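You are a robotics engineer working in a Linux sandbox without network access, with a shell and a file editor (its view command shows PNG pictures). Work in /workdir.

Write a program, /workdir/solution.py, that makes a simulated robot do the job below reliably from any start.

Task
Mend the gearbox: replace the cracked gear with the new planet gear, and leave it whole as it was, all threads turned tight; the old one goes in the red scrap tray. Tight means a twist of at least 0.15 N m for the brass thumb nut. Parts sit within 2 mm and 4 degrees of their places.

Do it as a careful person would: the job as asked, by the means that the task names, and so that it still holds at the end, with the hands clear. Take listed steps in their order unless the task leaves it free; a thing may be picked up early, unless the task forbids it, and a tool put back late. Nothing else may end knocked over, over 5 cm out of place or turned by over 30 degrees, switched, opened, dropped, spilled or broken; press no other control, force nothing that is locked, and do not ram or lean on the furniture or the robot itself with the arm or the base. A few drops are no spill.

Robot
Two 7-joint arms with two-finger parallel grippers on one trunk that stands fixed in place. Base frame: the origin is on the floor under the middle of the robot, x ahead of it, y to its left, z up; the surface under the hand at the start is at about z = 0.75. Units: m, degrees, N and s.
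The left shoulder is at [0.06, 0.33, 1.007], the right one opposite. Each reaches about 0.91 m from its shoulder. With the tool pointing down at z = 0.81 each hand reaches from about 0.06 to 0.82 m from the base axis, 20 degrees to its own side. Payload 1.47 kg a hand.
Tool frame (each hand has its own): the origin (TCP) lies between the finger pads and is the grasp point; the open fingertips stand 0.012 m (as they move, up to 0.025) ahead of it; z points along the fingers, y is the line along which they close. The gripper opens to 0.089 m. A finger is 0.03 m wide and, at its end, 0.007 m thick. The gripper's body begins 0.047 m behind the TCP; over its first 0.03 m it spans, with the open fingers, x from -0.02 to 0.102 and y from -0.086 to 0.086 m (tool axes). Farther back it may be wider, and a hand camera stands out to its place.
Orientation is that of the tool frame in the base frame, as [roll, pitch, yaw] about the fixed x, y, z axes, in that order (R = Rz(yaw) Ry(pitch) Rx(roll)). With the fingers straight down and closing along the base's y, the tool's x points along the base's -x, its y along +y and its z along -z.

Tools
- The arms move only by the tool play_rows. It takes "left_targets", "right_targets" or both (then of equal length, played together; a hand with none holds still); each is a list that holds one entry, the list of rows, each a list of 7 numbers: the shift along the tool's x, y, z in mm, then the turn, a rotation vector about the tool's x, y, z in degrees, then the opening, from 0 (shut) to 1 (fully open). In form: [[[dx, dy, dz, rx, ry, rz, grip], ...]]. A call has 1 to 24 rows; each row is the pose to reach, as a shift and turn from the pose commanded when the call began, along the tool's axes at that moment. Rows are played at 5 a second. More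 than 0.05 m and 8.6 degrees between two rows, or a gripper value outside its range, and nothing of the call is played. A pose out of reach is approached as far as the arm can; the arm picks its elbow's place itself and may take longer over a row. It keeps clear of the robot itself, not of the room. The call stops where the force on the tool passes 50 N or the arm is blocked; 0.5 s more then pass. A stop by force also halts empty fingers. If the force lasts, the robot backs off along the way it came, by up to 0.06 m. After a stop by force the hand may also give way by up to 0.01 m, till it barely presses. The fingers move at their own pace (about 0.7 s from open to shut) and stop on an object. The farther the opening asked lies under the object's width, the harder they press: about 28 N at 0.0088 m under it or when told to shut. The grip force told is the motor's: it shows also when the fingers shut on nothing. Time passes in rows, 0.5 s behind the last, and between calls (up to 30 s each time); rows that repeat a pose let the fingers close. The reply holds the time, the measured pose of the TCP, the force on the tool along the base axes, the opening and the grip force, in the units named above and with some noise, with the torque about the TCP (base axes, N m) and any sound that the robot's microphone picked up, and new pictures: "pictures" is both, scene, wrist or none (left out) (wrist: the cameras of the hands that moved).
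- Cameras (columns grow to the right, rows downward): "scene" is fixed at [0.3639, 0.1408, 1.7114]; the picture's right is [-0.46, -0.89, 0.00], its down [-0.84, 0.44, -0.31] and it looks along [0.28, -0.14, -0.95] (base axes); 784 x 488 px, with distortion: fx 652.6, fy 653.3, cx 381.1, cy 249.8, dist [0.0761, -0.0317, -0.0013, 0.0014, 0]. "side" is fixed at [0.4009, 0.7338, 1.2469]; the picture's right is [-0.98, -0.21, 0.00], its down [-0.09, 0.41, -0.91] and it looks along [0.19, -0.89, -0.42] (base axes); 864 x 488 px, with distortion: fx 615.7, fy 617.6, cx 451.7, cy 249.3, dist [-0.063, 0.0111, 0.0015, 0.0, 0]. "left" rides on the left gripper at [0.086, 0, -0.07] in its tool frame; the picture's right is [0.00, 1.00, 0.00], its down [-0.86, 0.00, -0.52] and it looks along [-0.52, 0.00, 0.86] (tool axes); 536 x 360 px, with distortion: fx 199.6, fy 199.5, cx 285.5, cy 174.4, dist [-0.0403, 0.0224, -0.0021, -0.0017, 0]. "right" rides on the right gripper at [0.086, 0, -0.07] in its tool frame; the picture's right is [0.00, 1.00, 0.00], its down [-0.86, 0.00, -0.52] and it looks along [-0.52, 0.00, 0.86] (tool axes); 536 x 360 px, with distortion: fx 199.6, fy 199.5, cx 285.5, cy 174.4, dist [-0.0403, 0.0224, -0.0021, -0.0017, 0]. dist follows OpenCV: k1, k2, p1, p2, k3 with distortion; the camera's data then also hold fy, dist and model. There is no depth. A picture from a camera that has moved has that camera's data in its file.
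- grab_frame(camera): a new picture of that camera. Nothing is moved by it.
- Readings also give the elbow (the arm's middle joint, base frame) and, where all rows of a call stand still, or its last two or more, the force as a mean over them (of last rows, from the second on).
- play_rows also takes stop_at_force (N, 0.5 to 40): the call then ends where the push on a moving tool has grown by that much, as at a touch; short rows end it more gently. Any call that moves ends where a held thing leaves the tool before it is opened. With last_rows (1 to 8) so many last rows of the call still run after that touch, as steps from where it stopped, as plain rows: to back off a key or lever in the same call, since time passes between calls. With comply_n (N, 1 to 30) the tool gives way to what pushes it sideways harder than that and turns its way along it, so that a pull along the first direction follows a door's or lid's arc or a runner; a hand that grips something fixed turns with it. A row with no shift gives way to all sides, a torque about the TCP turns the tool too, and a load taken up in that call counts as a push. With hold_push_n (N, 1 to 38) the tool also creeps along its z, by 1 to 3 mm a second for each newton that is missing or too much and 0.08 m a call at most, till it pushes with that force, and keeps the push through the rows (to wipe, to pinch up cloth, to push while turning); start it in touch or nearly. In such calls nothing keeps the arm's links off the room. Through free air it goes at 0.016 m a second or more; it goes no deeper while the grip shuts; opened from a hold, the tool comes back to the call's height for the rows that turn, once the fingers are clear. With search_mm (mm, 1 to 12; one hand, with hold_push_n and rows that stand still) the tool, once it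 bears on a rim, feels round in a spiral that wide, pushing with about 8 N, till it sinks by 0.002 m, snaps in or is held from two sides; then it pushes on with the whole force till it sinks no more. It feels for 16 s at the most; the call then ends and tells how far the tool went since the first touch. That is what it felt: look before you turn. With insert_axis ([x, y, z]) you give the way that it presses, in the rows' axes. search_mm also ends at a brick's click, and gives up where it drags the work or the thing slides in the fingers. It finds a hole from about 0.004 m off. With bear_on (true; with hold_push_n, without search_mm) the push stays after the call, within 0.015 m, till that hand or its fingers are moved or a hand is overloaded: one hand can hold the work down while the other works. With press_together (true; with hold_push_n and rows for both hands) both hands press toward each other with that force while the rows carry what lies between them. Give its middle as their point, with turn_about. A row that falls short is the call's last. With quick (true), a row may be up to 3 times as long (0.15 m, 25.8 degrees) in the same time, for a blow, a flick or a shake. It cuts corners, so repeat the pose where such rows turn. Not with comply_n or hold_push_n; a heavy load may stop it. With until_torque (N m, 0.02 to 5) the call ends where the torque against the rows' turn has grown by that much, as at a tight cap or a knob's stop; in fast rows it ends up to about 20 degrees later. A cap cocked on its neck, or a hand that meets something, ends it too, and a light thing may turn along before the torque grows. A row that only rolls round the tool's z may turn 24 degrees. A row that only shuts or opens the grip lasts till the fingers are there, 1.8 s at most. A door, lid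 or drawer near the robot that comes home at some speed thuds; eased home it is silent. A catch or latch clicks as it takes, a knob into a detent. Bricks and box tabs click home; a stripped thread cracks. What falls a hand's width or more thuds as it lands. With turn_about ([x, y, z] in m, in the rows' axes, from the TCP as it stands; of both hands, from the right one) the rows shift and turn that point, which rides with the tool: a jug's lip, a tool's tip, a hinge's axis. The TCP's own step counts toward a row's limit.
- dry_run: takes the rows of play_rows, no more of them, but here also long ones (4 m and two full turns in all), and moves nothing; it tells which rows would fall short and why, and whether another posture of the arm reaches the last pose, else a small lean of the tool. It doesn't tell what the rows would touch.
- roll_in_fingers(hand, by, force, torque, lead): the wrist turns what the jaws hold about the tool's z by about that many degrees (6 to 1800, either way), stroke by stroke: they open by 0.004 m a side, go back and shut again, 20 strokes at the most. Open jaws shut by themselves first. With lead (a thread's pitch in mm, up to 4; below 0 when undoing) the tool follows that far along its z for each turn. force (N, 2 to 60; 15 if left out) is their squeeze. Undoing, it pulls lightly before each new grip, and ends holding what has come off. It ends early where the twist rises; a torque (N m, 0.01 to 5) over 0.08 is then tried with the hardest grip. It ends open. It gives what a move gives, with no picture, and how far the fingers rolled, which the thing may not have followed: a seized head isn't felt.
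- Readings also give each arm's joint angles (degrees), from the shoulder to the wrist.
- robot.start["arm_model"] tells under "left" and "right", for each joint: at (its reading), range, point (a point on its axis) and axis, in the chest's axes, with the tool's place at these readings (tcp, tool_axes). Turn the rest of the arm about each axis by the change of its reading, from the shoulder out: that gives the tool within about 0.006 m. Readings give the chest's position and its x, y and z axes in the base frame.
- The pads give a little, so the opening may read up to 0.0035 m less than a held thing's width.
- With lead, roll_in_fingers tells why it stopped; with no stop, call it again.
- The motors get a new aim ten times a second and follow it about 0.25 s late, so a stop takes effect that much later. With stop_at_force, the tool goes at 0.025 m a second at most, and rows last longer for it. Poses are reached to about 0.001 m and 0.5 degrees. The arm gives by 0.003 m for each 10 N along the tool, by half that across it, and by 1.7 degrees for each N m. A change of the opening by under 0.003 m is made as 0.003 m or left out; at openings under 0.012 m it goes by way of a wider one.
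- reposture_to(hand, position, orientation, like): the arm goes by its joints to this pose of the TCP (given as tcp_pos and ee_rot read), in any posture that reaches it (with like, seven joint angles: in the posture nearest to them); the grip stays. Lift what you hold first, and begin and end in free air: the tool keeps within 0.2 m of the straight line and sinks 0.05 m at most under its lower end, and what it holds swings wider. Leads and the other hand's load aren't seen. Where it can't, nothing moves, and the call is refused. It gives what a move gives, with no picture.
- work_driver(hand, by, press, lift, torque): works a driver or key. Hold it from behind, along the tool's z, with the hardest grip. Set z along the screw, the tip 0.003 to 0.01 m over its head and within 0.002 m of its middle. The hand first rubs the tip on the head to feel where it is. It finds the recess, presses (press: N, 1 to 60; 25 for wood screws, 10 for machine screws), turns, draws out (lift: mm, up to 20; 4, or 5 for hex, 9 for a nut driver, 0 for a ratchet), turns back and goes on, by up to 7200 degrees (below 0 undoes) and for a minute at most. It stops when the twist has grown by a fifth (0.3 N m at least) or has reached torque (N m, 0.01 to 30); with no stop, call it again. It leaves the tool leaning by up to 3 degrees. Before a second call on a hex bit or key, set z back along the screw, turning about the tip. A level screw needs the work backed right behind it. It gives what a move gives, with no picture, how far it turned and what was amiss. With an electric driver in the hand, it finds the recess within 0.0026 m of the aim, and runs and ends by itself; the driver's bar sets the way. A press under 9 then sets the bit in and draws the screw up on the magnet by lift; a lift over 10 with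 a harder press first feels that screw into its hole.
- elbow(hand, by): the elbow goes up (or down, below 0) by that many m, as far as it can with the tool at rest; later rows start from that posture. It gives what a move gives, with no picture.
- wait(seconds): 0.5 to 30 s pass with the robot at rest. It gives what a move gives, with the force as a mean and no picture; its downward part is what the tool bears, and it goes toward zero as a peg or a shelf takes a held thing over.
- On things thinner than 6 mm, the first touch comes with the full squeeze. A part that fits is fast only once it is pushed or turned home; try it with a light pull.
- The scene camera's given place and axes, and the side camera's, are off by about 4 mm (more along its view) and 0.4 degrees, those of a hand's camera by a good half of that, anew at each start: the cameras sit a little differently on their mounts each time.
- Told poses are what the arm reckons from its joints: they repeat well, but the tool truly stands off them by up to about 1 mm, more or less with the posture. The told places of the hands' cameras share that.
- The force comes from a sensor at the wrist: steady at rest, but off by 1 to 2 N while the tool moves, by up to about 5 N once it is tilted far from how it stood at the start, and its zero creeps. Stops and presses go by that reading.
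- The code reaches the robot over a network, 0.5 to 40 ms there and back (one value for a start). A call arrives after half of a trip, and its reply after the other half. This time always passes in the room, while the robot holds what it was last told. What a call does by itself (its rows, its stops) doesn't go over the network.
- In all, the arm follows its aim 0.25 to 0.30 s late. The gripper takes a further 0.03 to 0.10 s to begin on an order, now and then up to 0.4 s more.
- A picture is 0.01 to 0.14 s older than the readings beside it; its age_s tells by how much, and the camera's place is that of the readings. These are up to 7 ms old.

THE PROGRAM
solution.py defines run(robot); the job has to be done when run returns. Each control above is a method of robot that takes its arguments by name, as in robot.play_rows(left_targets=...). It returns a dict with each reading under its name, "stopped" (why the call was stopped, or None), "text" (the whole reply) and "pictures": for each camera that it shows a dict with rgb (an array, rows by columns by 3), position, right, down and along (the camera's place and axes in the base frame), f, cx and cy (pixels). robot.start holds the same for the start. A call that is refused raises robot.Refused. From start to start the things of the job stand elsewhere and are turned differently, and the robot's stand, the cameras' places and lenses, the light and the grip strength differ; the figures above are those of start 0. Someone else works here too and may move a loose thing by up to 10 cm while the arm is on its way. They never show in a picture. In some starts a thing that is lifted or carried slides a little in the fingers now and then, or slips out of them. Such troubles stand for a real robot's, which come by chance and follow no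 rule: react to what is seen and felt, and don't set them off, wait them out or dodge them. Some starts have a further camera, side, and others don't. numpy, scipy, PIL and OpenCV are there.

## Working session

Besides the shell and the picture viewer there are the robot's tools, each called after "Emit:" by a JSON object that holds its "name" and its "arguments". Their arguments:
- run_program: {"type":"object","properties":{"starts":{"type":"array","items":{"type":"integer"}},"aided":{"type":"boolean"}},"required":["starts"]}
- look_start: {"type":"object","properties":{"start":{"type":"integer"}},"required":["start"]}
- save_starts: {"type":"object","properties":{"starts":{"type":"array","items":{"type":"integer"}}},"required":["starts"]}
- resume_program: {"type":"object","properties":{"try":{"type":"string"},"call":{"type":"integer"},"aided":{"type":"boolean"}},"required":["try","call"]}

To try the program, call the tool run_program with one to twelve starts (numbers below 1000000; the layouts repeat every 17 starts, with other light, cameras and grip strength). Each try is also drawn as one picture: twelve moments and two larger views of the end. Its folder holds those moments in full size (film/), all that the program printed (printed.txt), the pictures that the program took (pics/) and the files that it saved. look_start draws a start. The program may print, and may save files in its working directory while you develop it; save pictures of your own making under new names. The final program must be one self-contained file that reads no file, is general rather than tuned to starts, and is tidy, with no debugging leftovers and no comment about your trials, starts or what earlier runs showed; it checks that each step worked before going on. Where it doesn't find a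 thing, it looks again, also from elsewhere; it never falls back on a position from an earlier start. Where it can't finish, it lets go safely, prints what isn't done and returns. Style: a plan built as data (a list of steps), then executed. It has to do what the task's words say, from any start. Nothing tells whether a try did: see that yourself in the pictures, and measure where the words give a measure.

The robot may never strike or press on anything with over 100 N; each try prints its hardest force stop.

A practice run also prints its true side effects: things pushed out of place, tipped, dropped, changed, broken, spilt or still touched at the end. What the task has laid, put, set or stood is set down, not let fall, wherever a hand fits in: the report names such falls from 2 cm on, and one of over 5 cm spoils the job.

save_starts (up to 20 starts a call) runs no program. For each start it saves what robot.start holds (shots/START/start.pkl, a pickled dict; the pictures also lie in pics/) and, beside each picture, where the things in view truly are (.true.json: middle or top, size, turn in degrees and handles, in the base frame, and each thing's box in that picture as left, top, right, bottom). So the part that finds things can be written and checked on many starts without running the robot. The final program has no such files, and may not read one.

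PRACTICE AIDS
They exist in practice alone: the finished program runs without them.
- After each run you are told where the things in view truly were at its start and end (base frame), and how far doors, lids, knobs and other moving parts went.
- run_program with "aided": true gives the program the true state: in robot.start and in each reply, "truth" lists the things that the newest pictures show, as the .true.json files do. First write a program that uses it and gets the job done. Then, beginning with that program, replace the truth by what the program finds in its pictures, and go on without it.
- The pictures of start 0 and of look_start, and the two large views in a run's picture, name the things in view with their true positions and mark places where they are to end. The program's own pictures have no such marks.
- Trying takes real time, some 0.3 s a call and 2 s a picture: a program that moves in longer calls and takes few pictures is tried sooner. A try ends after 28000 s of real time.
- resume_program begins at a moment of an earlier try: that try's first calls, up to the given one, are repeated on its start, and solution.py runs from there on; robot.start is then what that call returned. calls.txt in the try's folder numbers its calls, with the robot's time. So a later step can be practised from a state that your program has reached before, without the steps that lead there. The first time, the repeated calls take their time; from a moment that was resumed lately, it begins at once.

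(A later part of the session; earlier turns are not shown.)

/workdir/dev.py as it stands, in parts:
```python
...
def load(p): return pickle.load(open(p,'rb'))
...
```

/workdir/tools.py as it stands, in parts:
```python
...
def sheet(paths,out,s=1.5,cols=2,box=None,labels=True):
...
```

View /workdir/v/a.png

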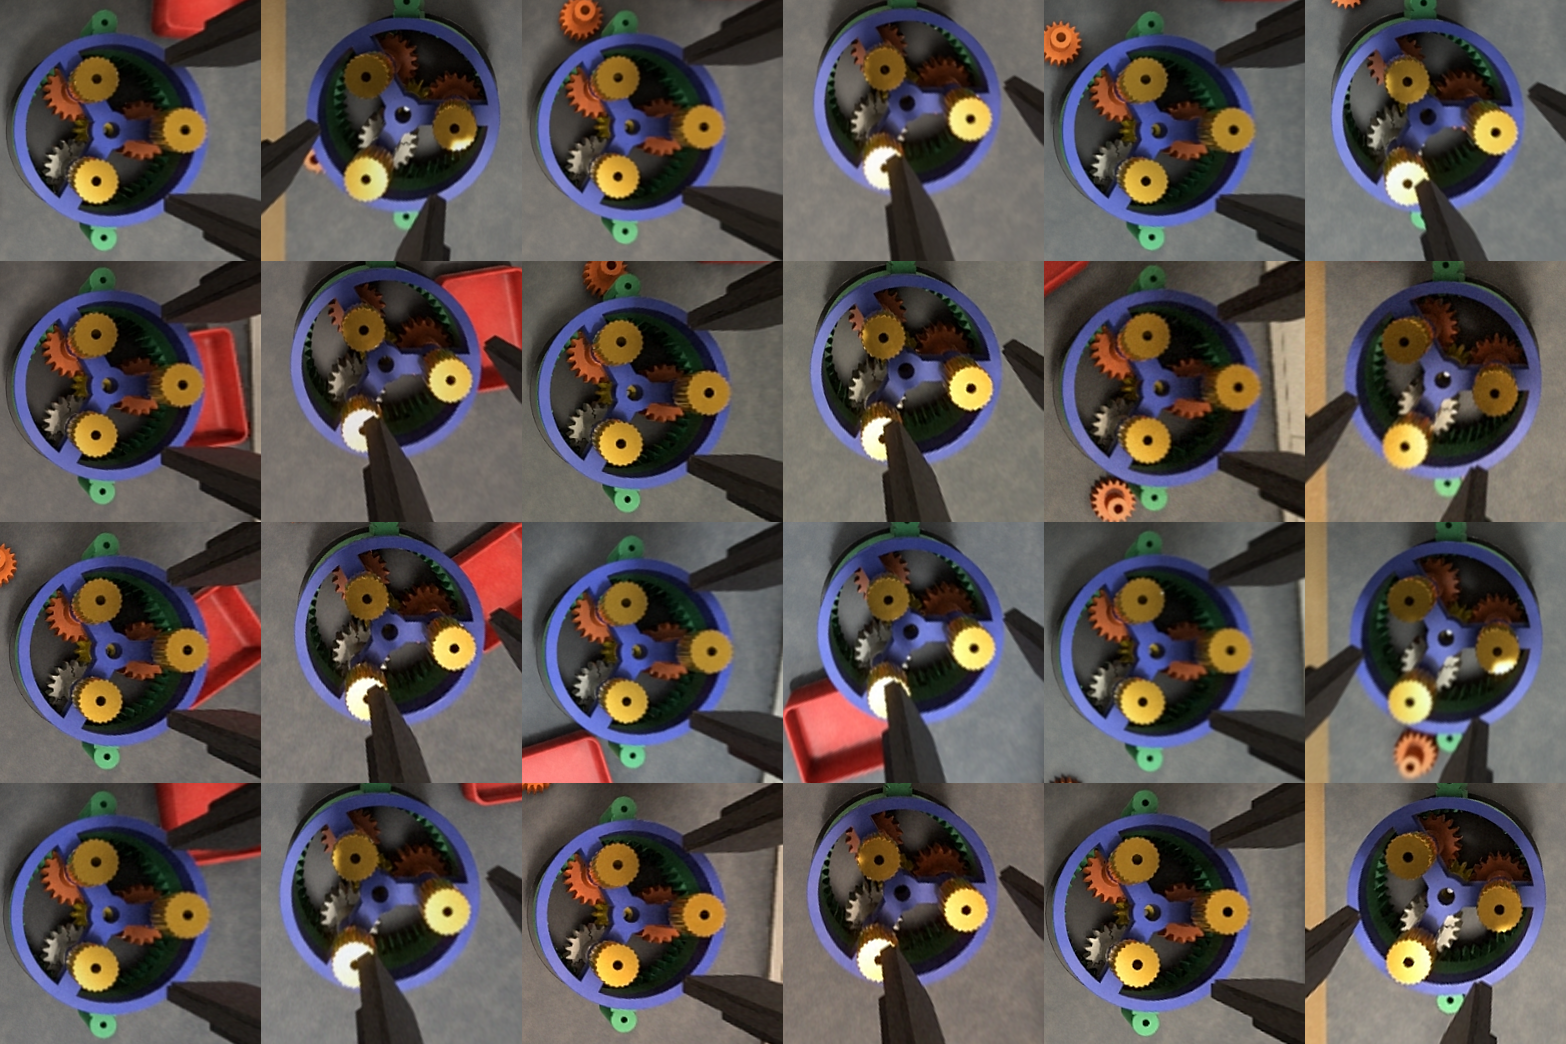

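View /workdir/v/b.png

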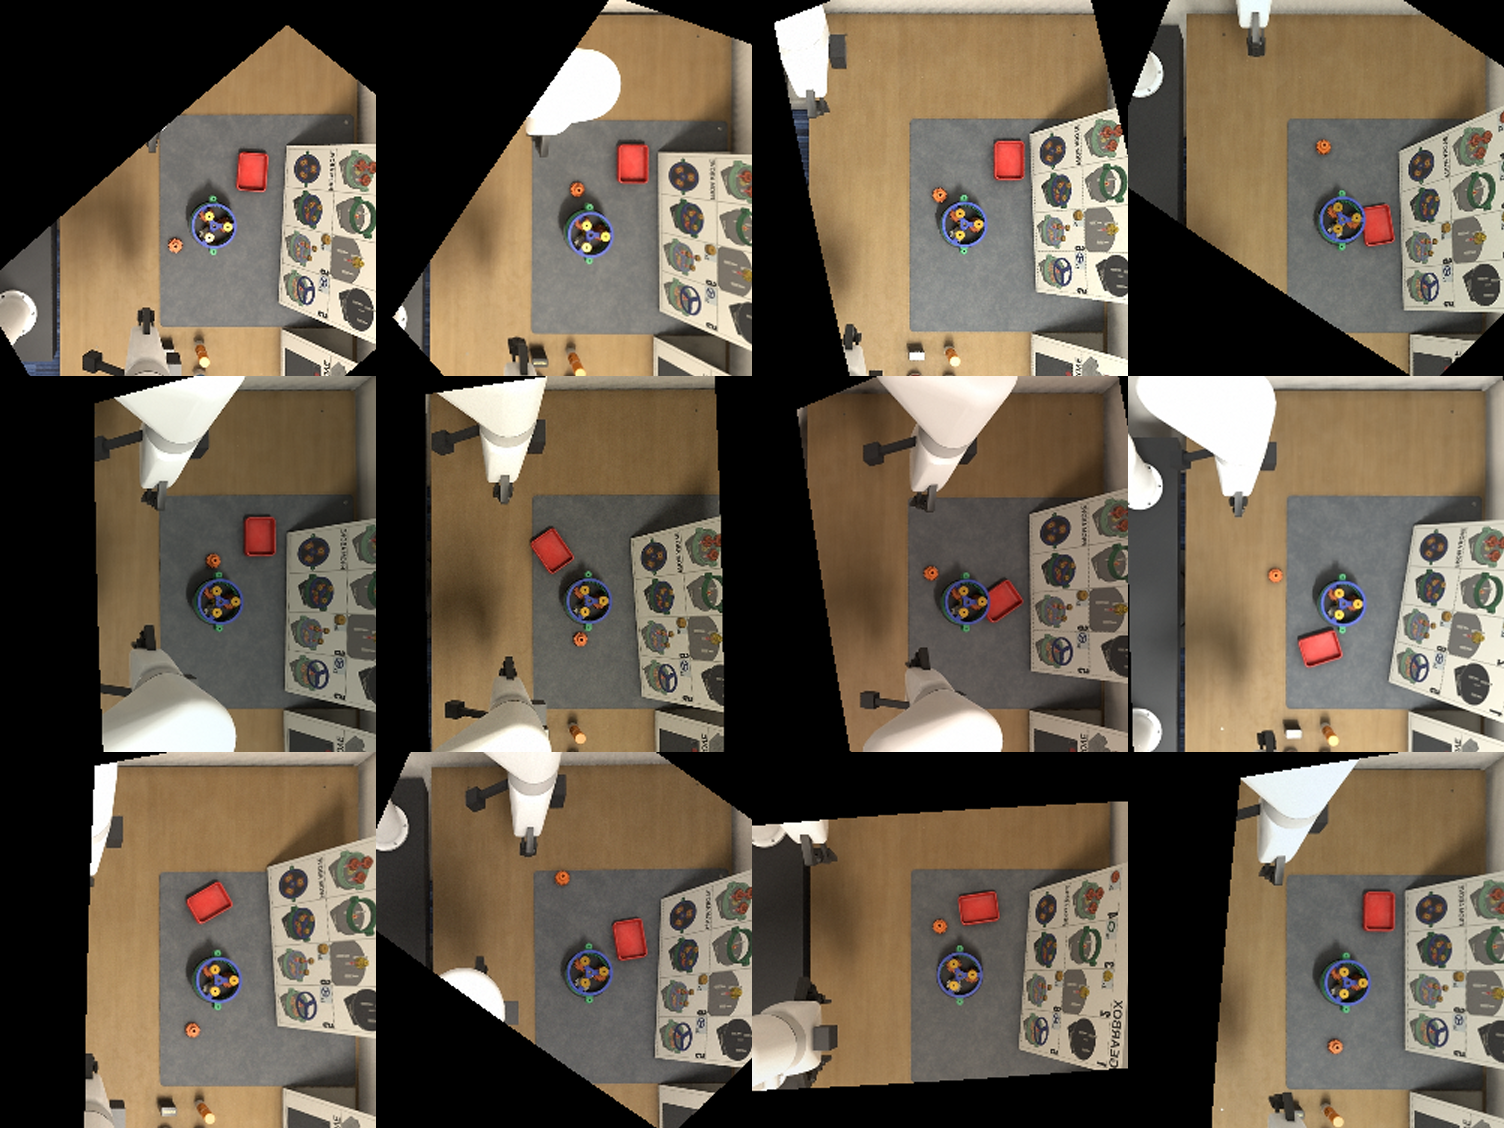

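```bash
cd /workdir && ls && ls src runs && cat src/00_head.py src/10_view.py dev.py tools.py
```

```text
dev.py
exp1.py
exp2.py
exp3.py
exp4.py
exp5.py
exp6.py
exp7.py
explib.py
pics
runs
shots
solution.py
src
start0
tools.py
v
runs:
002_start0
003_start0
004_start0
005_start0
006_start0
007_start0
008_start1
008_start10
008_start13
008_start14
008_start15
008_start16
008_start17
008_start2
008_start4
008_start6
008_start8
008_start9

src:
00_head.py
10_view.py
import cv2
import numpy as np
from scipy.optimize import least_squares
from scipy.spatial.transform import Rotation
# ---------------------------------------------------------------- pictures

def unit(degrees):
    """The level unit vector at that heading."""
    a = np.radians(degrees)
    return np.array([np.cos(a), np.sin(a), 0.0])


def heading(v):
    return float(np.degrees(np.arctan2(v[1], v[0])))


def wrap(angle, period=360.0):
    return (angle + period / 2) % period - period / 2


def apart(a, b):
    """Distance between two points as seen from above."""
    return float(np.hypot(a[0] - b[0], a[1] - b[1]))


def at(point, z):
    return np.array([point[0], point[1], z], float)


class View:
    """A picture with its camera; `mount` corrects the camera's told place and axes."""

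    def __init__(self, picture, mount=None):
        self.picture = picture
        self.rgb = np.asarray(picture["rgb"], np.float32)
        self.focal = np.array([picture["f"], picture.get("fy", picture["f"])], float)
        self.middle = np.array([picture["cx"], picture["cy"]], float)
        self.dist = np.array(picture.get("dist", np.zeros(5)), float)
        self.told_place = np.array(picture["position"], float)
        self.told_axes = np.array([picture[k] for k in ("right", "down", "along")], float).T
        self.remount(np.zeros(6) if mount is None else mount)

    def remount(self, mount):
        self.place = self.told_place + self.told_axes @ mount[:3]
        self.axes = self.told_axes @ Rotation.from_rotvec(mount[3:]).as_matrix()

    def project(self, points):
        q = (np.asarray(points, float) - self.place) @ self.axes
        depth = np.maximum(q[..., 2], 1e-4)
        x, y = np.clip(q[..., 0] / depth, -2, 2), np.clip(q[..., 1] / depth, -2, 2)
        k1, k2, p1, p2, k3 = self.dist
        r2 = x * x + y * y
        radial = 1 + r2 * (k1 + r2 * (k2 + r2 * k3))
        u = x * radial + 2 * p1 * x * y + p2 * (r2 + 2 * x * x)
        v = y * radial + p1 * (r2 + 2 * y * y) + 2 * p2 * x * y
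        return np.stack([u, v], -1) * self.focal + self.middle

    def sample(self, points):
        """Colours at a 2-D array of points in space, and which of them are in the picture."""
        uv = self.project(points).astype(np.float32)
        rows, cols = self.rgb.shape[:2]
        seen = (uv[..., 0] > 1) & (uv[..., 0] < cols - 2) & (uv[..., 1] > 1) & (uv[..., 1] < rows - 2)
        colours = cv2.remap(self.rgb, uv[..., 0], uv[..., 1], cv2.INTER_CUBIC, borderMode=cv2.BORDER_REPLICATE)
        return np.clip(colours, 0, 255), seen

    def plan(self, centre, half, step):
        """The level plane through `centre`, redrawn as from straight above."""
        return Plan(self, np.asarray(centre, float), half, step)

    def around(self, centre, radii, count=72):
        """Colours on level circles about `centre`: one row for each heading."""
        spokes = np.array([unit(a) for a in np.arange(count) * 360 / count])
        return self.sample(centre + spokes[:, None] * np.asarray(radii)[None, :, None])


class Plan:
    """A top view: columns run along x, rows along y."""

    def __init__(self, view, centre, half, step):
        ticks = np.arange(-round(half / step), round(half / step) + 1) * step
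        self.step = step
        self.points = centre + np.stack([*np.meshgrid(ticks, ticks), np.zeros((len(ticks),) * 2)], -1)
        self.rgb, self.seen = view.sample(self.points)

    def kernel(self, reach):
        """Coordinates of a square filter that reaches so far from its middle."""
        ticks = np.arange(-np.ceil(reach / self.step), np.ceil(reach / self.step) + 1) * self.step
        return np.meshgrid(ticks, ticks)

    def mean(self, image, mask):
        return cv2.filter2D(image.astype(np.float32), -1, (mask / mask.sum()).astype(np.float32))

    def band(self, image, inner, outer):
        """Mean of `image` over a ring about each point."""
        r = np.hypot(*self.kernel(outer))
        return self.mean(image, (r >= inner) & (r <= outer))

    def peaks(self, score, least, spacing, most=8):
        score, found = np.where(self.seen, score, -np.inf), []
        while len(found) < most and score.max() > least:
            index = np.unravel_index(np.argmax(score), score.shape)
            found.append(self.points[index].copy())
            score[np.linalg.norm(self.points - found[-1], axis=-1) < spacing] = -np.inf
        return found
import glob,pickle,json,sys
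exec(''.join(open(f).read() for f in sorted(glob.glob('/workdir/src/[0-8]*.py'))))
from tools import *
def load(p): return pickle.load(open(p,'rb'))
def bgr(a): return np.ascontiguousarray(np.clip(a,0,255).astype(np.uint8)[...,::-1])
def truth(d,name): return [t for t in d['last']['truth'] if t['name']==name]
S8=[1,2,4,6,8,9,10,13,14,15,16,17]
import cv2, numpy as np
def crop(path, box, s, out):
    im=cv2.imread(path); l,t,r,b=box
    cv2.imwrite(out, cv2.resize(im[t:b,l:r],None,fx=s,fy=s,interpolation=cv2.INTER_CUBIC))
def sheet(paths,out,s=1.5,cols=2,box=None,labels=True):
    ims=[]
    for p in paths:
        im=cv2.imread(p) if isinstance(p,str) else p
        if box: l,t,r,b=box; im=im[t:b,l:r]
        im=cv2.resize(im,None,fx=s,fy=s,interpolation=cv2.INTER_CUBIC)
        if labels and isinstance(p,str): cv2.putText(im,p.split('/')[-1][:-4],(4,16),0,0.5,(0,255,255),1)
        ims.append(im)
    H=max(i.shape[0] for i in ims); W=max(i.shape[1] for i in ims)
    ims=[cv2.copyMakeBorder(i,0,H-i.shape[0],0,W-i.shape[1],0) for i in ims]
    while len(ims)%cols: ims.append(ims[0]*0)
    cv2.imwrite(out,np.vstack([np.hstack(ims[i:i+cols]) for i in range(0,len(ims),cols)]))
```

```bash
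cd /workdir && cat explib.py && cat exp7.py && cat shots/0/pics/*scene*.true.json | head -150; nproc; free -g
```

```text
import numpy as np, cv2, pickle
from scipy.spatial.transform import Rotation as Rot
def down(yaw): return Rot.from_euler('xyz',[180,0,180+yaw],degrees=True).as_matrix()
class X:
    def __init__(s,robot):
        s.r=robot; s.last=dict(robot.start); s.g={h:min(1,robot.start[h+'_gripper_width']/0.0888) for h in('left','right')}; s.n=0
    def call(s,name,show=False,**k):
        o=getattr(s.r,name)(**k); s.last.update(o)
        if show: print('>>',name,{a:b for a,b in k.items() if 'targets' not in a}); print(o['text'])
        return o
    def pose(s,h): return np.array(s.last[h+'_tcp_pos']),Rot.from_euler('xyz',s.last[h+'_ee_rot'],degrees=True).as_matrix()
    def rows(s,h,p,R,g,step=0.04):
        p0,R0=s.pose(h)
        if R is None: R=R0
        d=R0.T@(np.array(p)-p0); rv=Rot.from_matrix(R0.T@R).as_rotvec(degrees=True)
        n=int(max(1,np.ceil(np.linalg.norm(d)/step),np.ceil(np.linalg.norm(rv)/8)))
        return [[*map(float,d*1000*i/n),*map(float,rv*i/n),float(g)] for i in range(1,n+1)]
    def go(s,h,p,R=None,g=None,step=0.04,show=False,**k):
        if g is not None: s.g[h]=g
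        while True:
            rows=s.rows(h,p,R,s.g[h],step)
            o=s.call('play_rows',show,**{h+'_targets':[rows[:24]]},**k)
            if len(rows)<=24 or o['stopped']: return o
    def grip(s,h,g,**k):
        s.g[h]=g
        return s.call('play_rows',**{h+'_targets':[[[0,0,0,0,0,0,g]]]},**k)
    def st(s,h,tag=''):
        L=s.last; print(tag,'t',L['time'],L[h+'_tcp_pos'],L[h+'_ee_rot'],'F',L[h+'_force'],'T',L[h+'_torque'],'w',L[h+'_gripper_width'],L[h+'_finger_force'],'q',L[h+'_joint angles'],'stop:',L['stopped'])
    def snap(s,cam,name):
        o=s.call('grab_frame',camera=cam); P=o['pictures'][cam]
        pickle.dump({'pic':P,'last':{k:v for k,v in s.last.items() if k not in('pictures','arm_model')}},open(f'{name}.pkl','wb'))
        cv2.imwrite(f'{name}.png',P['rgb'][...,::-1]); return o
    def truth(s,names=None):
        T=s.last.get('truth')
        for t in (T['things'] if isinstance(T,dict) else T):
            if names is None or any(n in t['name'] for n in names): print('   ',t['name'],t.get('centre',t.get('top')),t.get('yaw'),t.get('tilt'),t.get('foot_top_z'))
    def rel(s,h,rows,**k):
        s.g[h]=rows[-1][6]
        return s.call('play_rows',**{h+'_targets':[[list(map(float,r)) for r in rows]]},**k)
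    def settle(s,h,p,R,n=3,tol=0.0002):
        for i in range(n):
            p0,R0=s.pose(h)
            if np.linalg.norm(p0-p)<tol and np.degrees(Rot.from_matrix(R0.T@R).magnitude())<0.16: break
            s.go(h,p,R)
    def roll(s,h,deg,dz=0,g=None,step=24,**k):
        g=s.g[h] if g is None else g
        n=int(np.ceil(abs(deg)/step))
        return s.rel(h,[[0,0,dz*i/n,0,0,deg*i/n,g] for i in range(1,n+1)],**k)
    def extra(s,o):
        t=' | '.join(l for l in o['text'].split('\n') if not l.startswith(('left_','right_','chest','time','left joints','right joints')))
        if t: print('   |',t)
    def unscrew(s,h,xy,z=0.8585):
        s.go(h,[*xy,0.89],down(0),g=0.36)
        s.go(h,[*xy,z],down(0),step=0.008)
        for i in range(12):
            s.grip(h,0.12)
            s.roll(h,-312,dz=-0.69); z0=s.pose(h)[0][2]
            s.rel(h,[[0,0,-3,0,0,0,0.12]]); z1=s.pose(h)[0][2]
            print('stroke',i,z0,z1,s.last[h+'_force'],s.last[h+'_joint angles'])
            if z1-z0>0.0015: break
            s.rel(h,[[0,0,3,0,0,0,0.12],[0,0,3,0,0,0,0.36],[0,0,3,0,0,0,0.36]]+[[0,0,3,0,0,24*k,0.36] for k in range(1,14)])
        p,R=s.pose(h)
        s.go(h,p+[0,0,0.025],R,step=0.01,stop_at_force=8); s.st(h,'lift')
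        s.roll(h,312)
    def put(s,h,xy,z,R,g,zs=0.89):
        s.go(h,[*xy,zs],R); s.go(h,[*xy,z+0.008],R,step=0.03)
        s.go(h,[*xy,z-0.008],R,step=0.002,stop_at_force=2.5); s.st(h,'put')
        s.grip(h,g); s.go(h,[*xy,zs],R)
def T(x,name):
    return [t for t in x.last['truth'] if t['name']==name]
def spare(x):
    c=T(x,'planet gear'); G=x.G
    c=[t for t in c if np.hypot(*(np.array(t['centre'][:2])-G))>0.05 or t['centre'][2]>0.82]
    return c[0] if c else None
def run(robot):
    x=X(robot)
    G=x.G=np.array(T(x,'ring gear')[0]['centre'][:2])
    rows={}
    for h,s in(('left',1),('right',-1)): rows[h]=x.rows(h,[0.28,s*0.40,1.05],down(0),1)
    n=max(map(len,rows.values()))
    x.call('play_rows',**{h+'_targets':[r+[r[-1]]*(n-len(r))] for h,r in rows.items()})
    x.snap('scene','s0'); N=np.array(spare(x)['centre']); print('spare',N,'G',G)
    h='left' if np.hypot(*(N[:2]-[0.06,0.33]))<np.hypot(*(N[:2]-[0.06,-0.33])) else 'right'
    if np.hypot(*(G-[0.06,0.33 if h=='left' else -0.33]))<0.69:
        x.go(h,[*G,0.95],down(0),g=0.6)
        for k,yaw in enumerate((0,120,240)):
            u=np.array([np.cos(np.radians(yaw)),np.sin(np.radians(yaw))])
            if k: x.roll(h,-120)
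            x.go(h,[*(G+0.02*u),0.885],down(yaw)); x.snap(h,f'cal{k}')
        x.roll(h,240)
    d=N[:2]-G; yaw=(np.degrees(np.arctan2(d[1],d[0]))+180)%180
    x.go(h,[*N[:2],0.92],down(0),g=0.4); x.roll(h,-yaw-0.01); R=down(yaw); x.snap(h,'n0')
    for rep in range(3):
        N=np.array(spare(x)['centre']); print('spare',N,spare(x)['tilt'])
        if spare(x)['tilt']>5 or N[2]>0.77: break
        x.go(h,[*N[:2],0.89],R,g=0.35); x.go(h,[*N[:2],0.83],R); x.snap(h,f'n1_{rep}')
        if np.linalg.norm(np.array(spare(x)['centre'])-N)>0.002: print('MOVED',spare(x)['centre']); continue
        x.go(h,[*N[:2],N[2]+0.0265],R,step=0.008,stop_at_force=4); x.grip(h,0); x.snap(h,f'n2_{rep}')
        def rep_(tag,o):
            p,Rm=x.pose(h); t=spare(x)
            print(tag,x.last['time'],np.round(Rm.T@(np.array(t['centre'])-p)*1000),t['tilt'],t['yaw'],x.last[h+'_gripper_width'],x.last[h+'_finger_force'],'z',t['centre'][2],o['stopped']); x.extra(o)
        rep_('grip',x.last)
        for W in ([*N[:2],0.83],[*N[:2],0.89],[N[0]-0.1,N[1],0.89],[N[0]-0.1,N[1]+(0.1 if h=='left' else -0.1),0.89],[*N[:2],0.89],[*N[:2],N[2]+0.034]):
            o=x.go(h,W,R); rep_('carry',o)
            if o['stopped']: break
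        x.snap(h,f'n3_{rep}')
        if o['stopped']:
            x.call('wait',seconds=1); x.snap(h,f'n4_{rep}'); rep_('after',x.last); continue
        x.go(h,[*N[:2],N[2]+0.02],R,step=0.002,stop_at_force=3); x.grip(h,0.35); x.go(h,[*N[:2],0.83],R)
{"time_s": 0.0, "things": [{"name": "sun gear", "centre": [0.586, 0.03, 0.811], "size": [0.028, 0.028, 0.02], "yaw": -90.0, "tilt": 0, "foot_top_z": [0.801, 0.821], "box": [372, 274, 390, 290]}, {"name": "planet gear", "centre": [0.616, 0.03, 0.811], "size": [0.04, 0.039, 0.02], "yaw": 10.0, "tilt": 0, "foot_top_z": [0.801, 0.821], "box": [358, 252, 386, 277]}, {"name": "planet gear", "centre": [0.583, 0.2, 0.762], "size": [0.04, 0.039, 0.02], "yaw": 28.0, "tilt": 0, "foot_top_z": [0.752, 0.772], "box": [266, 330, 294, 353]}, {"name": "planet gear", "centre": [0.571, 0.004, 0.811], "size": [0.04, 0.039, 0.02], "yaw": -110.0, "tilt": 0, "foot_top_z": [0.801, 0.821], "box": [389, 270, 417, 295]}, {"name": "ring gear", "centre": [0.586, 0.03, 0.811], "size": [0.148, 0.112, 0.02], "yaw": -90.0, "tilt": 0, "foot_top_z": [0.801, 0.821], "box": [335, 245, 428, 320]}, {"name": "gearbox cover", "centre": [0.586, 0.03, 0.826], "size": [0.112, 0.112, 0.008], "yaw": -90.0, "tilt": 0, "foot_top_z": [0.822, 0.83], "box": [342, 238, 422, 317]}, {"name": "brass thumb nut", "centre": [0.616, 0.03, 0.837], "size": [0.023, 0.023, 0.015], "yaw": -90.0, "tilt": 0, "foot_top_z": [0.83, 0.845], "box": [364, 247, 380, 265]}, {"name": "brass thumb nut", "centre": [0.571, 0.056, 0.837], "size": [0.023, 0.023, 0.015], "yaw": -90.0, "tilt": 0, "foot_top_z": [0.83, 0.845], "box": [362, 283, 379, 301]}, {"name": "brass thumb nut", "centre": [0.571, 0.004, 0.837], "size": [0.023, 0.023, 0.015], "yaw": -90.0, "tilt": 0, "foot_top_z": [0.83, 0.845], "box":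 [395, 266, 412, 284]}, {"name": "cracked gear", "centre": [0.571, 0.056, 0.811], "size": [0.04, 0.039, 0.02], "yaw": 130.0, "tilt": 0, "foot_top_z": [0.801, 0.821], "box": [357, 286, 384, 310]}, {"name": "scrap", "top": [0.693, -0.154, 0.756], "size": [0.094, 0.069], "yaw": 91.0}, {"name": "nozzle case", "centre": [0.471, 0.365, 0.773], "size": [0.021, 0.04, 0.046], "yaw": -90.0, "tilt": 0, "foot_top_z": [0.75, 0.796], "box": [184, 455, 214, 489]}, {"name": "glue stick", "centre": [0.561, 0.365, 0.793], "size": [0.026, 0.026, 0.086], "yaw": -90.0, "tilt": 0, "foot_top_z": [0.75, 0.836], "box": [152, 397, 191, 422]}, {"name": "grease pot", "centre": [0.471, 0.445, 0.771], "size": [0.041, 0.041, 0.043], "yaw": -90.0, "tilt": 0, "foot_top_z": [0.75, 0.793], "box": [125, 486, 163, 501]}, {"name": "cleaner bottle", "centre": [0.561, 0.445, 0.8], "size": [0.032, 0.032, 0.1], "yaw": -90.0, "tilt": 0, "foot_top_z": [0.75, 0.85], "box": [90, 426, 139, 453]}, {"name": "red scrap tray", "centre": [0.693, -0.154, 0.763], "size": [0.1, 0.075, 0.022], "yaw": 91.0, "tilt": 0, "foot_top_z": [0.752, 0.774], "box": [417, 143, 492, 211]}]}2
               total        used        free      shared  buff/cache   available
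Mem:               3           0           3           0           0           3
Swap:              0           0           0
```

View /workdir/start0/pics/000_scene.png

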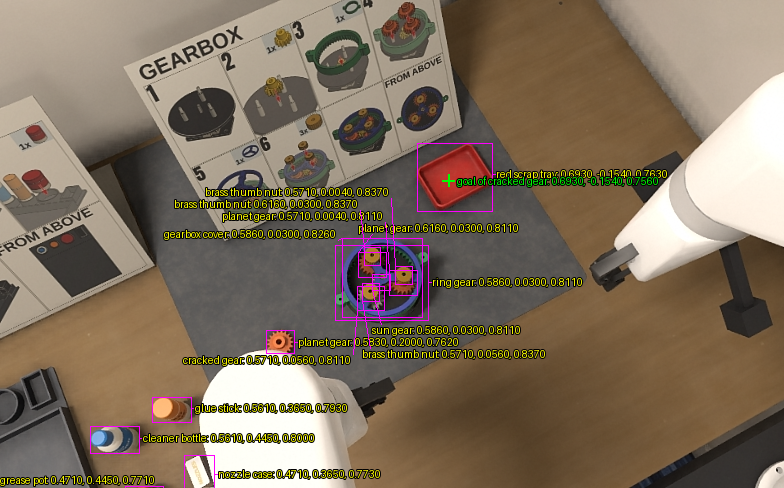

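```bash
cd /workdir && ls runs/00[2-7]_start0/*.png runs/008_start1/*.png | tr '\n' ' '; python3 -c "
from dev import *
for s in range(17):
    T=json.load(open(glob.glob(f'shots/{s}/pics/*scene*.true.json')[0]))['things']
    G=[t for t in T if t['name']=='ring gear'][0]['centre']
    N=[t for t in T if t['name']=='planet gear' and t['centre'][2]<0.8]
    Tr=[t for t in T if t['name']=='red scrap tray']
    d=load(f'shots/{s}/start.pkl')
    print(s,G[:2],N[0]['centre'] if N else None,(Tr[0]['centre'][:2],Tr[0]['yaw']) if Tr else None,list(d['pictures']),np.round(d['pictures']['scene']['position'],2),d['left_tcp_pos'],d['right_tcp_pos'])
"
```

```text
runs/002_start0/a1.png runs/002_start0/a2.png runs/002_start0/a3.png runs/002_start0/a3s.png runs/002_start0/a4.png runs/002_start0/a4s.png runs/002_start0/film.png runs/003_start0/b1.png runs/003_start0/b2.png runs/003_start0/b3_0.png runs/003_start0/b3_1.png runs/003_start0/b3_2.png runs/003_start0/b3_3.png runs/003_start0/b3_4.png runs/003_start0/b3_5.png runs/003_start0/b4.png runs/003_start0/b4s.png runs/003_start0/film.png runs/004_start0/c1.png runs/004_start0/film.png runs/005_start0/d0.png runs/005_start0/d0s.png runs/005_start0/d1.png runs/005_start0/d2.png runs/005_start0/d3.png runs/005_start0/d4.png runs/005_start0/d5.png runs/005_start0/d5s.png runs/005_start0/d6.png runs/005_start0/d7.png runs/005_start0/d8.png runs/005_start0/d8c.png runs/005_start0/d8s.png runs/005_start0/film.png runs/006_start0/e1.png runs/006_start0/e10.png runs/006_start0/e11.png runs/006_start0/e12.png runs/006_start0/e2.png runs/006_start0/e3.png runs/006_start0/e4.png runs/006_start0/e4s.png runs/006_start0/e5.png runs/006_start0/e6.png runs/006_start0/e7.png runs/006_start0/e8.png runs/006_start0/e9.png runs/006_start0/film.png runs/007_start0/f0.png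 runs/007_start0/f1.png runs/007_start0/f2.png runs/007_start0/f3.png runs/007_start0/f4.png runs/007_start0/f5.png runs/007_start0/film.png runs/007_start0/g1.png runs/007_start0/g2.png runs/007_start0/g3.png runs/007_start0/g4.png runs/007_start0/g5.png runs/008_start1/cal0.png runs/008_start1/cal1.png runs/008_start1/cal2.png runs/008_start1/film.png runs/008_start1/n0.png runs/008_start1/n1_0.png runs/008_start1/n1_1.png runs/008_start1/n1_2.png runs/008_start1/n2_0.png runs/008_start1/n2_1.png runs/008_start1/n2_2.png runs/008_start1/n3_0.png runs/008_start1/n3_1.png runs/008_start1/n3_2.png runs/008_start1/s0.png 0 [0.586, 0.03] [0.583, 0.2, 0.762] ([0.693, -0.154], 91.0) ['scene', 'right', 'left', 'side'] [0.36 0.14 1.71] [0.4217, 0.1904, 1.0537] [0.4233, -0.1868, 1.0705]
1 [0.586, 0.08] [0.497, 0.144, 0.762] ([0.699, -0.052], 94.0) ['scene', 'right', 'left', 'side'] [ 0.4  -0.08  1.74] [0.4253, 0.247, 1.0312] [0.4323, -0.1649, 1.0574]
2 [0.586, 0.08] [0.574, -0.02, 0.762] ([0.716, -0.09], -90.0) ['scene', 'right', 'left', 'side'] [ 0.29 -0.15  1.68] [0.3904, 0.2483, 1.046] [0.4219, -0.1901, 1.0466]
3 [0.586, 0.08] [0.619, 0.171, 0.762] ([0.56, -0.076], 144.0) ['scene', 'right', 'left', 'side'] [0.26 0.06 1.68] [0.3796, 0.2638, 1.122] [0.4357, -0.1557, 1.0624]
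4 [0.636, -0.02] [0.585, -0.1, 0.762] None ['scene', 'right', 'left', 'side'] [0.43 0.   1.73] [0.4378, 0.1491, 1.0635] [0.3555, -0.1634, 1.1317]
5 [0.586, 0.08] [0.674, 0.017, 0.762] ([0.633, -0.088], -41.0) ['scene', 'right', 'left', 'side'] [0.25 0.   1.65] [0.4122, 0.2116, 1.0788] [0.4368, -0.1523, 1.0552]
6 [0.586, 0.08] [0.551, -0.126, 0.762] ([0.69, 0.083], 80.0) ['scene', 'right', 'left', 'side'] [0.39 0.26 1.7 ] [0.4088, 0.2167, 1.0909] [0.4515, -0.1011, 1.0512]
7 [0.636, 0.03] [0.749, -0.088, 0.762] ([0.62, -0.134], 148.0) ['scene', 'right', 'left', 'side'] [ 0.44 -0.11  1.7 ] [0.4307, 0.1696, 1.0453] [0.3665, -0.1374, 1.0802]
8 [0.586, 0.08] [0.596, -0.028, 0.762] None ['scene', 'right', 'left', 'side'] [0.25 0.07 1.67] [0.3637, 0.1448, 1.1067] [0.3801, -0.0948, 1.1011]
9 [0.586, 0.08] [0.581, 0.179, 0.762] ([0.506, -0.053], 55.0) ['scene', 'right', 'left', 'side'] [0.33 0.1  1.73] [0.4063, 0.2219, 1.0268] [0.3794, -0.0953, 1.1148]
10 [0.586, 0.03] [0.516, -0.05, 0.762] ([0.695, 0.026], 145.0) ['scene', 'right', 'left', 'side'] [0.26 0.07 1.68] [0.4362, 0.1557, 1.0268] [0.4412, -0.1408, 1.0663]
11 [0.586, 0.08] [0.652, 0.148, 0.762] None ['scene', 'right', 'left', 'side'] [0.29 0.05 1.7 ] [0.4173, 0.1999, 1.0881] [0.3816, -0.0877, 1.1291]
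12 [0.636, 0.03] [0.728, 0.054, 0.762] ([0.679, -0.125], -153.0) ['scene', 'right', 'left', 'side'] [ 0.47 -0.12  1.68] [0.4066, 0.2207, 1.0502] [0.4337, -0.1612, 1.0291]
13 [0.586, -0.02] [0.426, -0.091, 0.76] ([0.543, 0.101], -17.0) ['scene', 'right', 'left', 'side'] [ 0.31 -0.06  1.76] [0.4183, 0.1964, 1.0796] [0.3478, -0.1819, 1.1091]
14 [0.686, 0.08] [0.641, 0.215, 0.762] None ['scene', 'right', 'left', 'side'] [0.38 0.04 1.69] [0.3998, 0.2317, 1.0413] [0.3788, -0.097, 1.1049]
15 [0.586, 0.08] [0.532, -0.181, 0.762] ([0.705, -0.014], -99.0) ['scene', 'right', 'left', 'side'] [0.39 0.21 1.72] [0.3499, 0.1762, 1.1158] [0.4343, -0.1593, 1.0261]
16 [0.586, 0.08] [0.534, -0.052, 0.762] None ['scene', 'right', 'left', 'side'] [0.57 0.12 1.71] [0.3546, 0.1675, 1.1176] [0.3684, -0.1323, 1.1292]
```

```bash
cd /workdir && python3 -c "
from tools import *
sheet(['runs/008_start1/cal0.png','runs/005_start0/d3.png','runs/006_start0/e1.png','runs/006_start0/e7.png','runs/007_start0/f2.png','runs/007_start0/g2.png'],'v/a.png',s=1.3,cols=2)
"; sed -n 1,60p exp5.py; sed -n 1,60p exp6.py
```

```text
def run(robot):
    x=X(robot); h='left'
    x.call('wait',seconds=0.5)
    x.g[h]=0.3
    S=np.array([0.571,0.056]); u=np.array([np.cos(np.radians(120)),np.sin(np.radians(120))]); G=S-0.003*u
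    x.go(h,[*G,0.88],down(120),g=0.27); x.snap(h,'e1')
    x.go(h,[*G,0.8375],down(120),step=0.003,stop_at_force=3); x.st(h,'at'); x.snap(h,'e2')
    x.grip(h,0); x.st(h,'grip')
    x.go(h,[*G,0.885],down(120),step=0.003,stop_at_force=10); x.st(h,'lift'); x.snap(h,'e3'); x.truth(['gear'])
    x.go(h,[0.66,0.2,0.89],down(0))
    x.put(h,(0.66,0.2),0.789,down(0),0.4)
    x.go(h,[0.62,0.04,0.88],down(0),g=0.6); x.snap(h,'e4')
    x.go(h,[0.45,0.2,0.95],down(0),g=0.3); x.snap('side','e4s')
    v=np.array([np.cos(np.radians(18)),np.sin(np.radians(18))]); N=np.array([0.583,0.2])-0.003*v
    x.go(h,[*(N+0.06*v),0.83],down(18),g=0.6); x.snap(h,'e5')
    x.go(h,[*N,0.83],down(18),g=0.3); x.snap(h,'e6')
    x.go(h,[*N,0.7885],down(18),step=0.004,stop_at_force=3); x.st(h,'at'); x.grip(h,0); x.st(h,'grip'); x.snap(h,'e7')
    x.go(h,[*N,0.89],down(18)); x.snap(h,'e8')
    u2=np.array([np.cos(np.radians(110)),np.sin(np.radians(110))]); G2=S-0.003*u2
    x.go(h,[*G2,0.88],down(110)); x.snap(h,'e9'); x.truth(['gear'])
    x.go(h,[*G2,0.835],down(110),step=0.003,stop_at_force=4); x.st(h,'in'); x.snap(h,'e10'); x.truth(['gear'])
    for k in range(3):
        x.rel(h,[[0,0,0,0,0,-3.3,0]],turn_about=[-0.003,0,0])
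        p,R=x.pose(h); x.go(h,[p[0],p[1],0.835],R,step=0.003,stop_at_force=4); x.st(h,'in')
    x.snap(h,'e11'); x.truth(['gear'])
    x.grip(h,0.27); p,R=x.pose(h); x.go(h,p+[0,0,0.05],R); x.snap(h,'e12'); x.truth(['gear'])
def run(robot):
    x=X(robot); h='left'
    x.call('wait',seconds=0.5)
    x.g[h]=0.3
    x.go(h,[0.5,0.0,0.93],down(0))
    x.go(h,[0.62,-0.1207,0.87],down(0))
    x.go(h,[0.66,-0.12,0.82],down(0)); x.snap(h,'f0')
    x.go(h,[0.6205,-0.1207,0.80],down(0)); x.go(h,[0.6205,-0.1207,0.7787],down(0),step=0.004,stop_at_force=3); x.grip(h,0); x.st(h,'grip'); x.snap(h,'f1')
    x.go(h,[0.62,-0.12,0.885],down(0)); x.go(h,[0.612,0.03,0.885],down(0))
    x.go(h,[0.6135,0.031,0.866],down(0)); x.st(h,'above'); x.snap(h,'f2'); x.truth(['cover'])
    x.go(h,[0.6135,0.031,0.846],down(0),step=0.001,stop_at_force=2); x.st(h,'touch');x.snap(h,'f3'); x.truth(['cover'])
    o=x.rel(h,[[0,0,0,0,0,0,0]]*4,hold_push_n=4,search_mm=3); x.st(h,'search'); x.extra(o); x.snap(h,'f4'); x.truth(['cover'])
    x.grip(h,0.3); p,R=x.pose(h); x.go(h,p+[0,0,0.04],R); x.snap(h,'f5'); x.truth(['cover','ring'])
    for K,S,off in [((0.501,0.16),(0.616,0.03),(0,0)),((0.501,0.099),(0.571,0.004),(0.001,0.001))]:
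        x.go(h,[*K,0.89],down(0),g=0.4); x.go(h,[*K,0.80],down(0)); x.go(h,[*K,0.7805],down(0),step=0.005); x.grip(h,0.12); x.st(h,'nut')
        x.go(h,[*K,0.89],down(0)); S=np.array(S)+off
        x.go(h,[*S,0.88],down(0)); x.roll(h,312); R=down(312)
        x.go(h,[*S,0.867],R); x.st(h,'above'); x.snap(h,'g1'); x.truth(['nut'])
        x.go(h,[*S,0.858],R,step=0.001,stop_at_force=2); x.st(h,'touch'); x.snap(h,'g2'); x.truth(['nut'])
        if off[0]:
            o=x.rel(h,[[0,0,0,0,0,0,0.12]]*4,hold_push_n=4,search_mm=3); x.st(h,'search'); x.extra(o); x.snap(h,'g2'); x.truth(['nut'])
        x.rel(h,[[0,0,1,0,0,0,0.12]]); x.st(h,'push')
        for i in range(10):
            o=x.roll(h,312,dz=0.69,until_torque=0.1); x.st(h,'turn'); x.extra(o)
            if i<2: x.snap(h,'g3'); x.truth(['nut'])
            if o['stopped']: break
            x.rel(h,[[0,0,0,0,0,0,0.36],[0,0,0,0,0,0,0.36]]+[[0,0,0,0,0,-24*k,0.36] for k in range(1,14)]); x.grip(h,0.12)
        x.snap(h,'g4'); x.truth(['nut'])
        x.grip(h,0)
        for i in range(6):
            o=x.roll(h,5,step=2.5); x.st(h,'tight'); x.extra(o)
            if abs(x.last['left_torque'][2])>0.25: break
        x.snap(h,'g5'); x.truth(['nut'])
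        x.grip(h,0.36); p,R=x.pose(h); x.go(h,p+[0,0,0.03],R)
        yaw=(x.last['left_ee_rot'][2]-180+10)%360-10
        x.roll(h,yaw+0.01)
```

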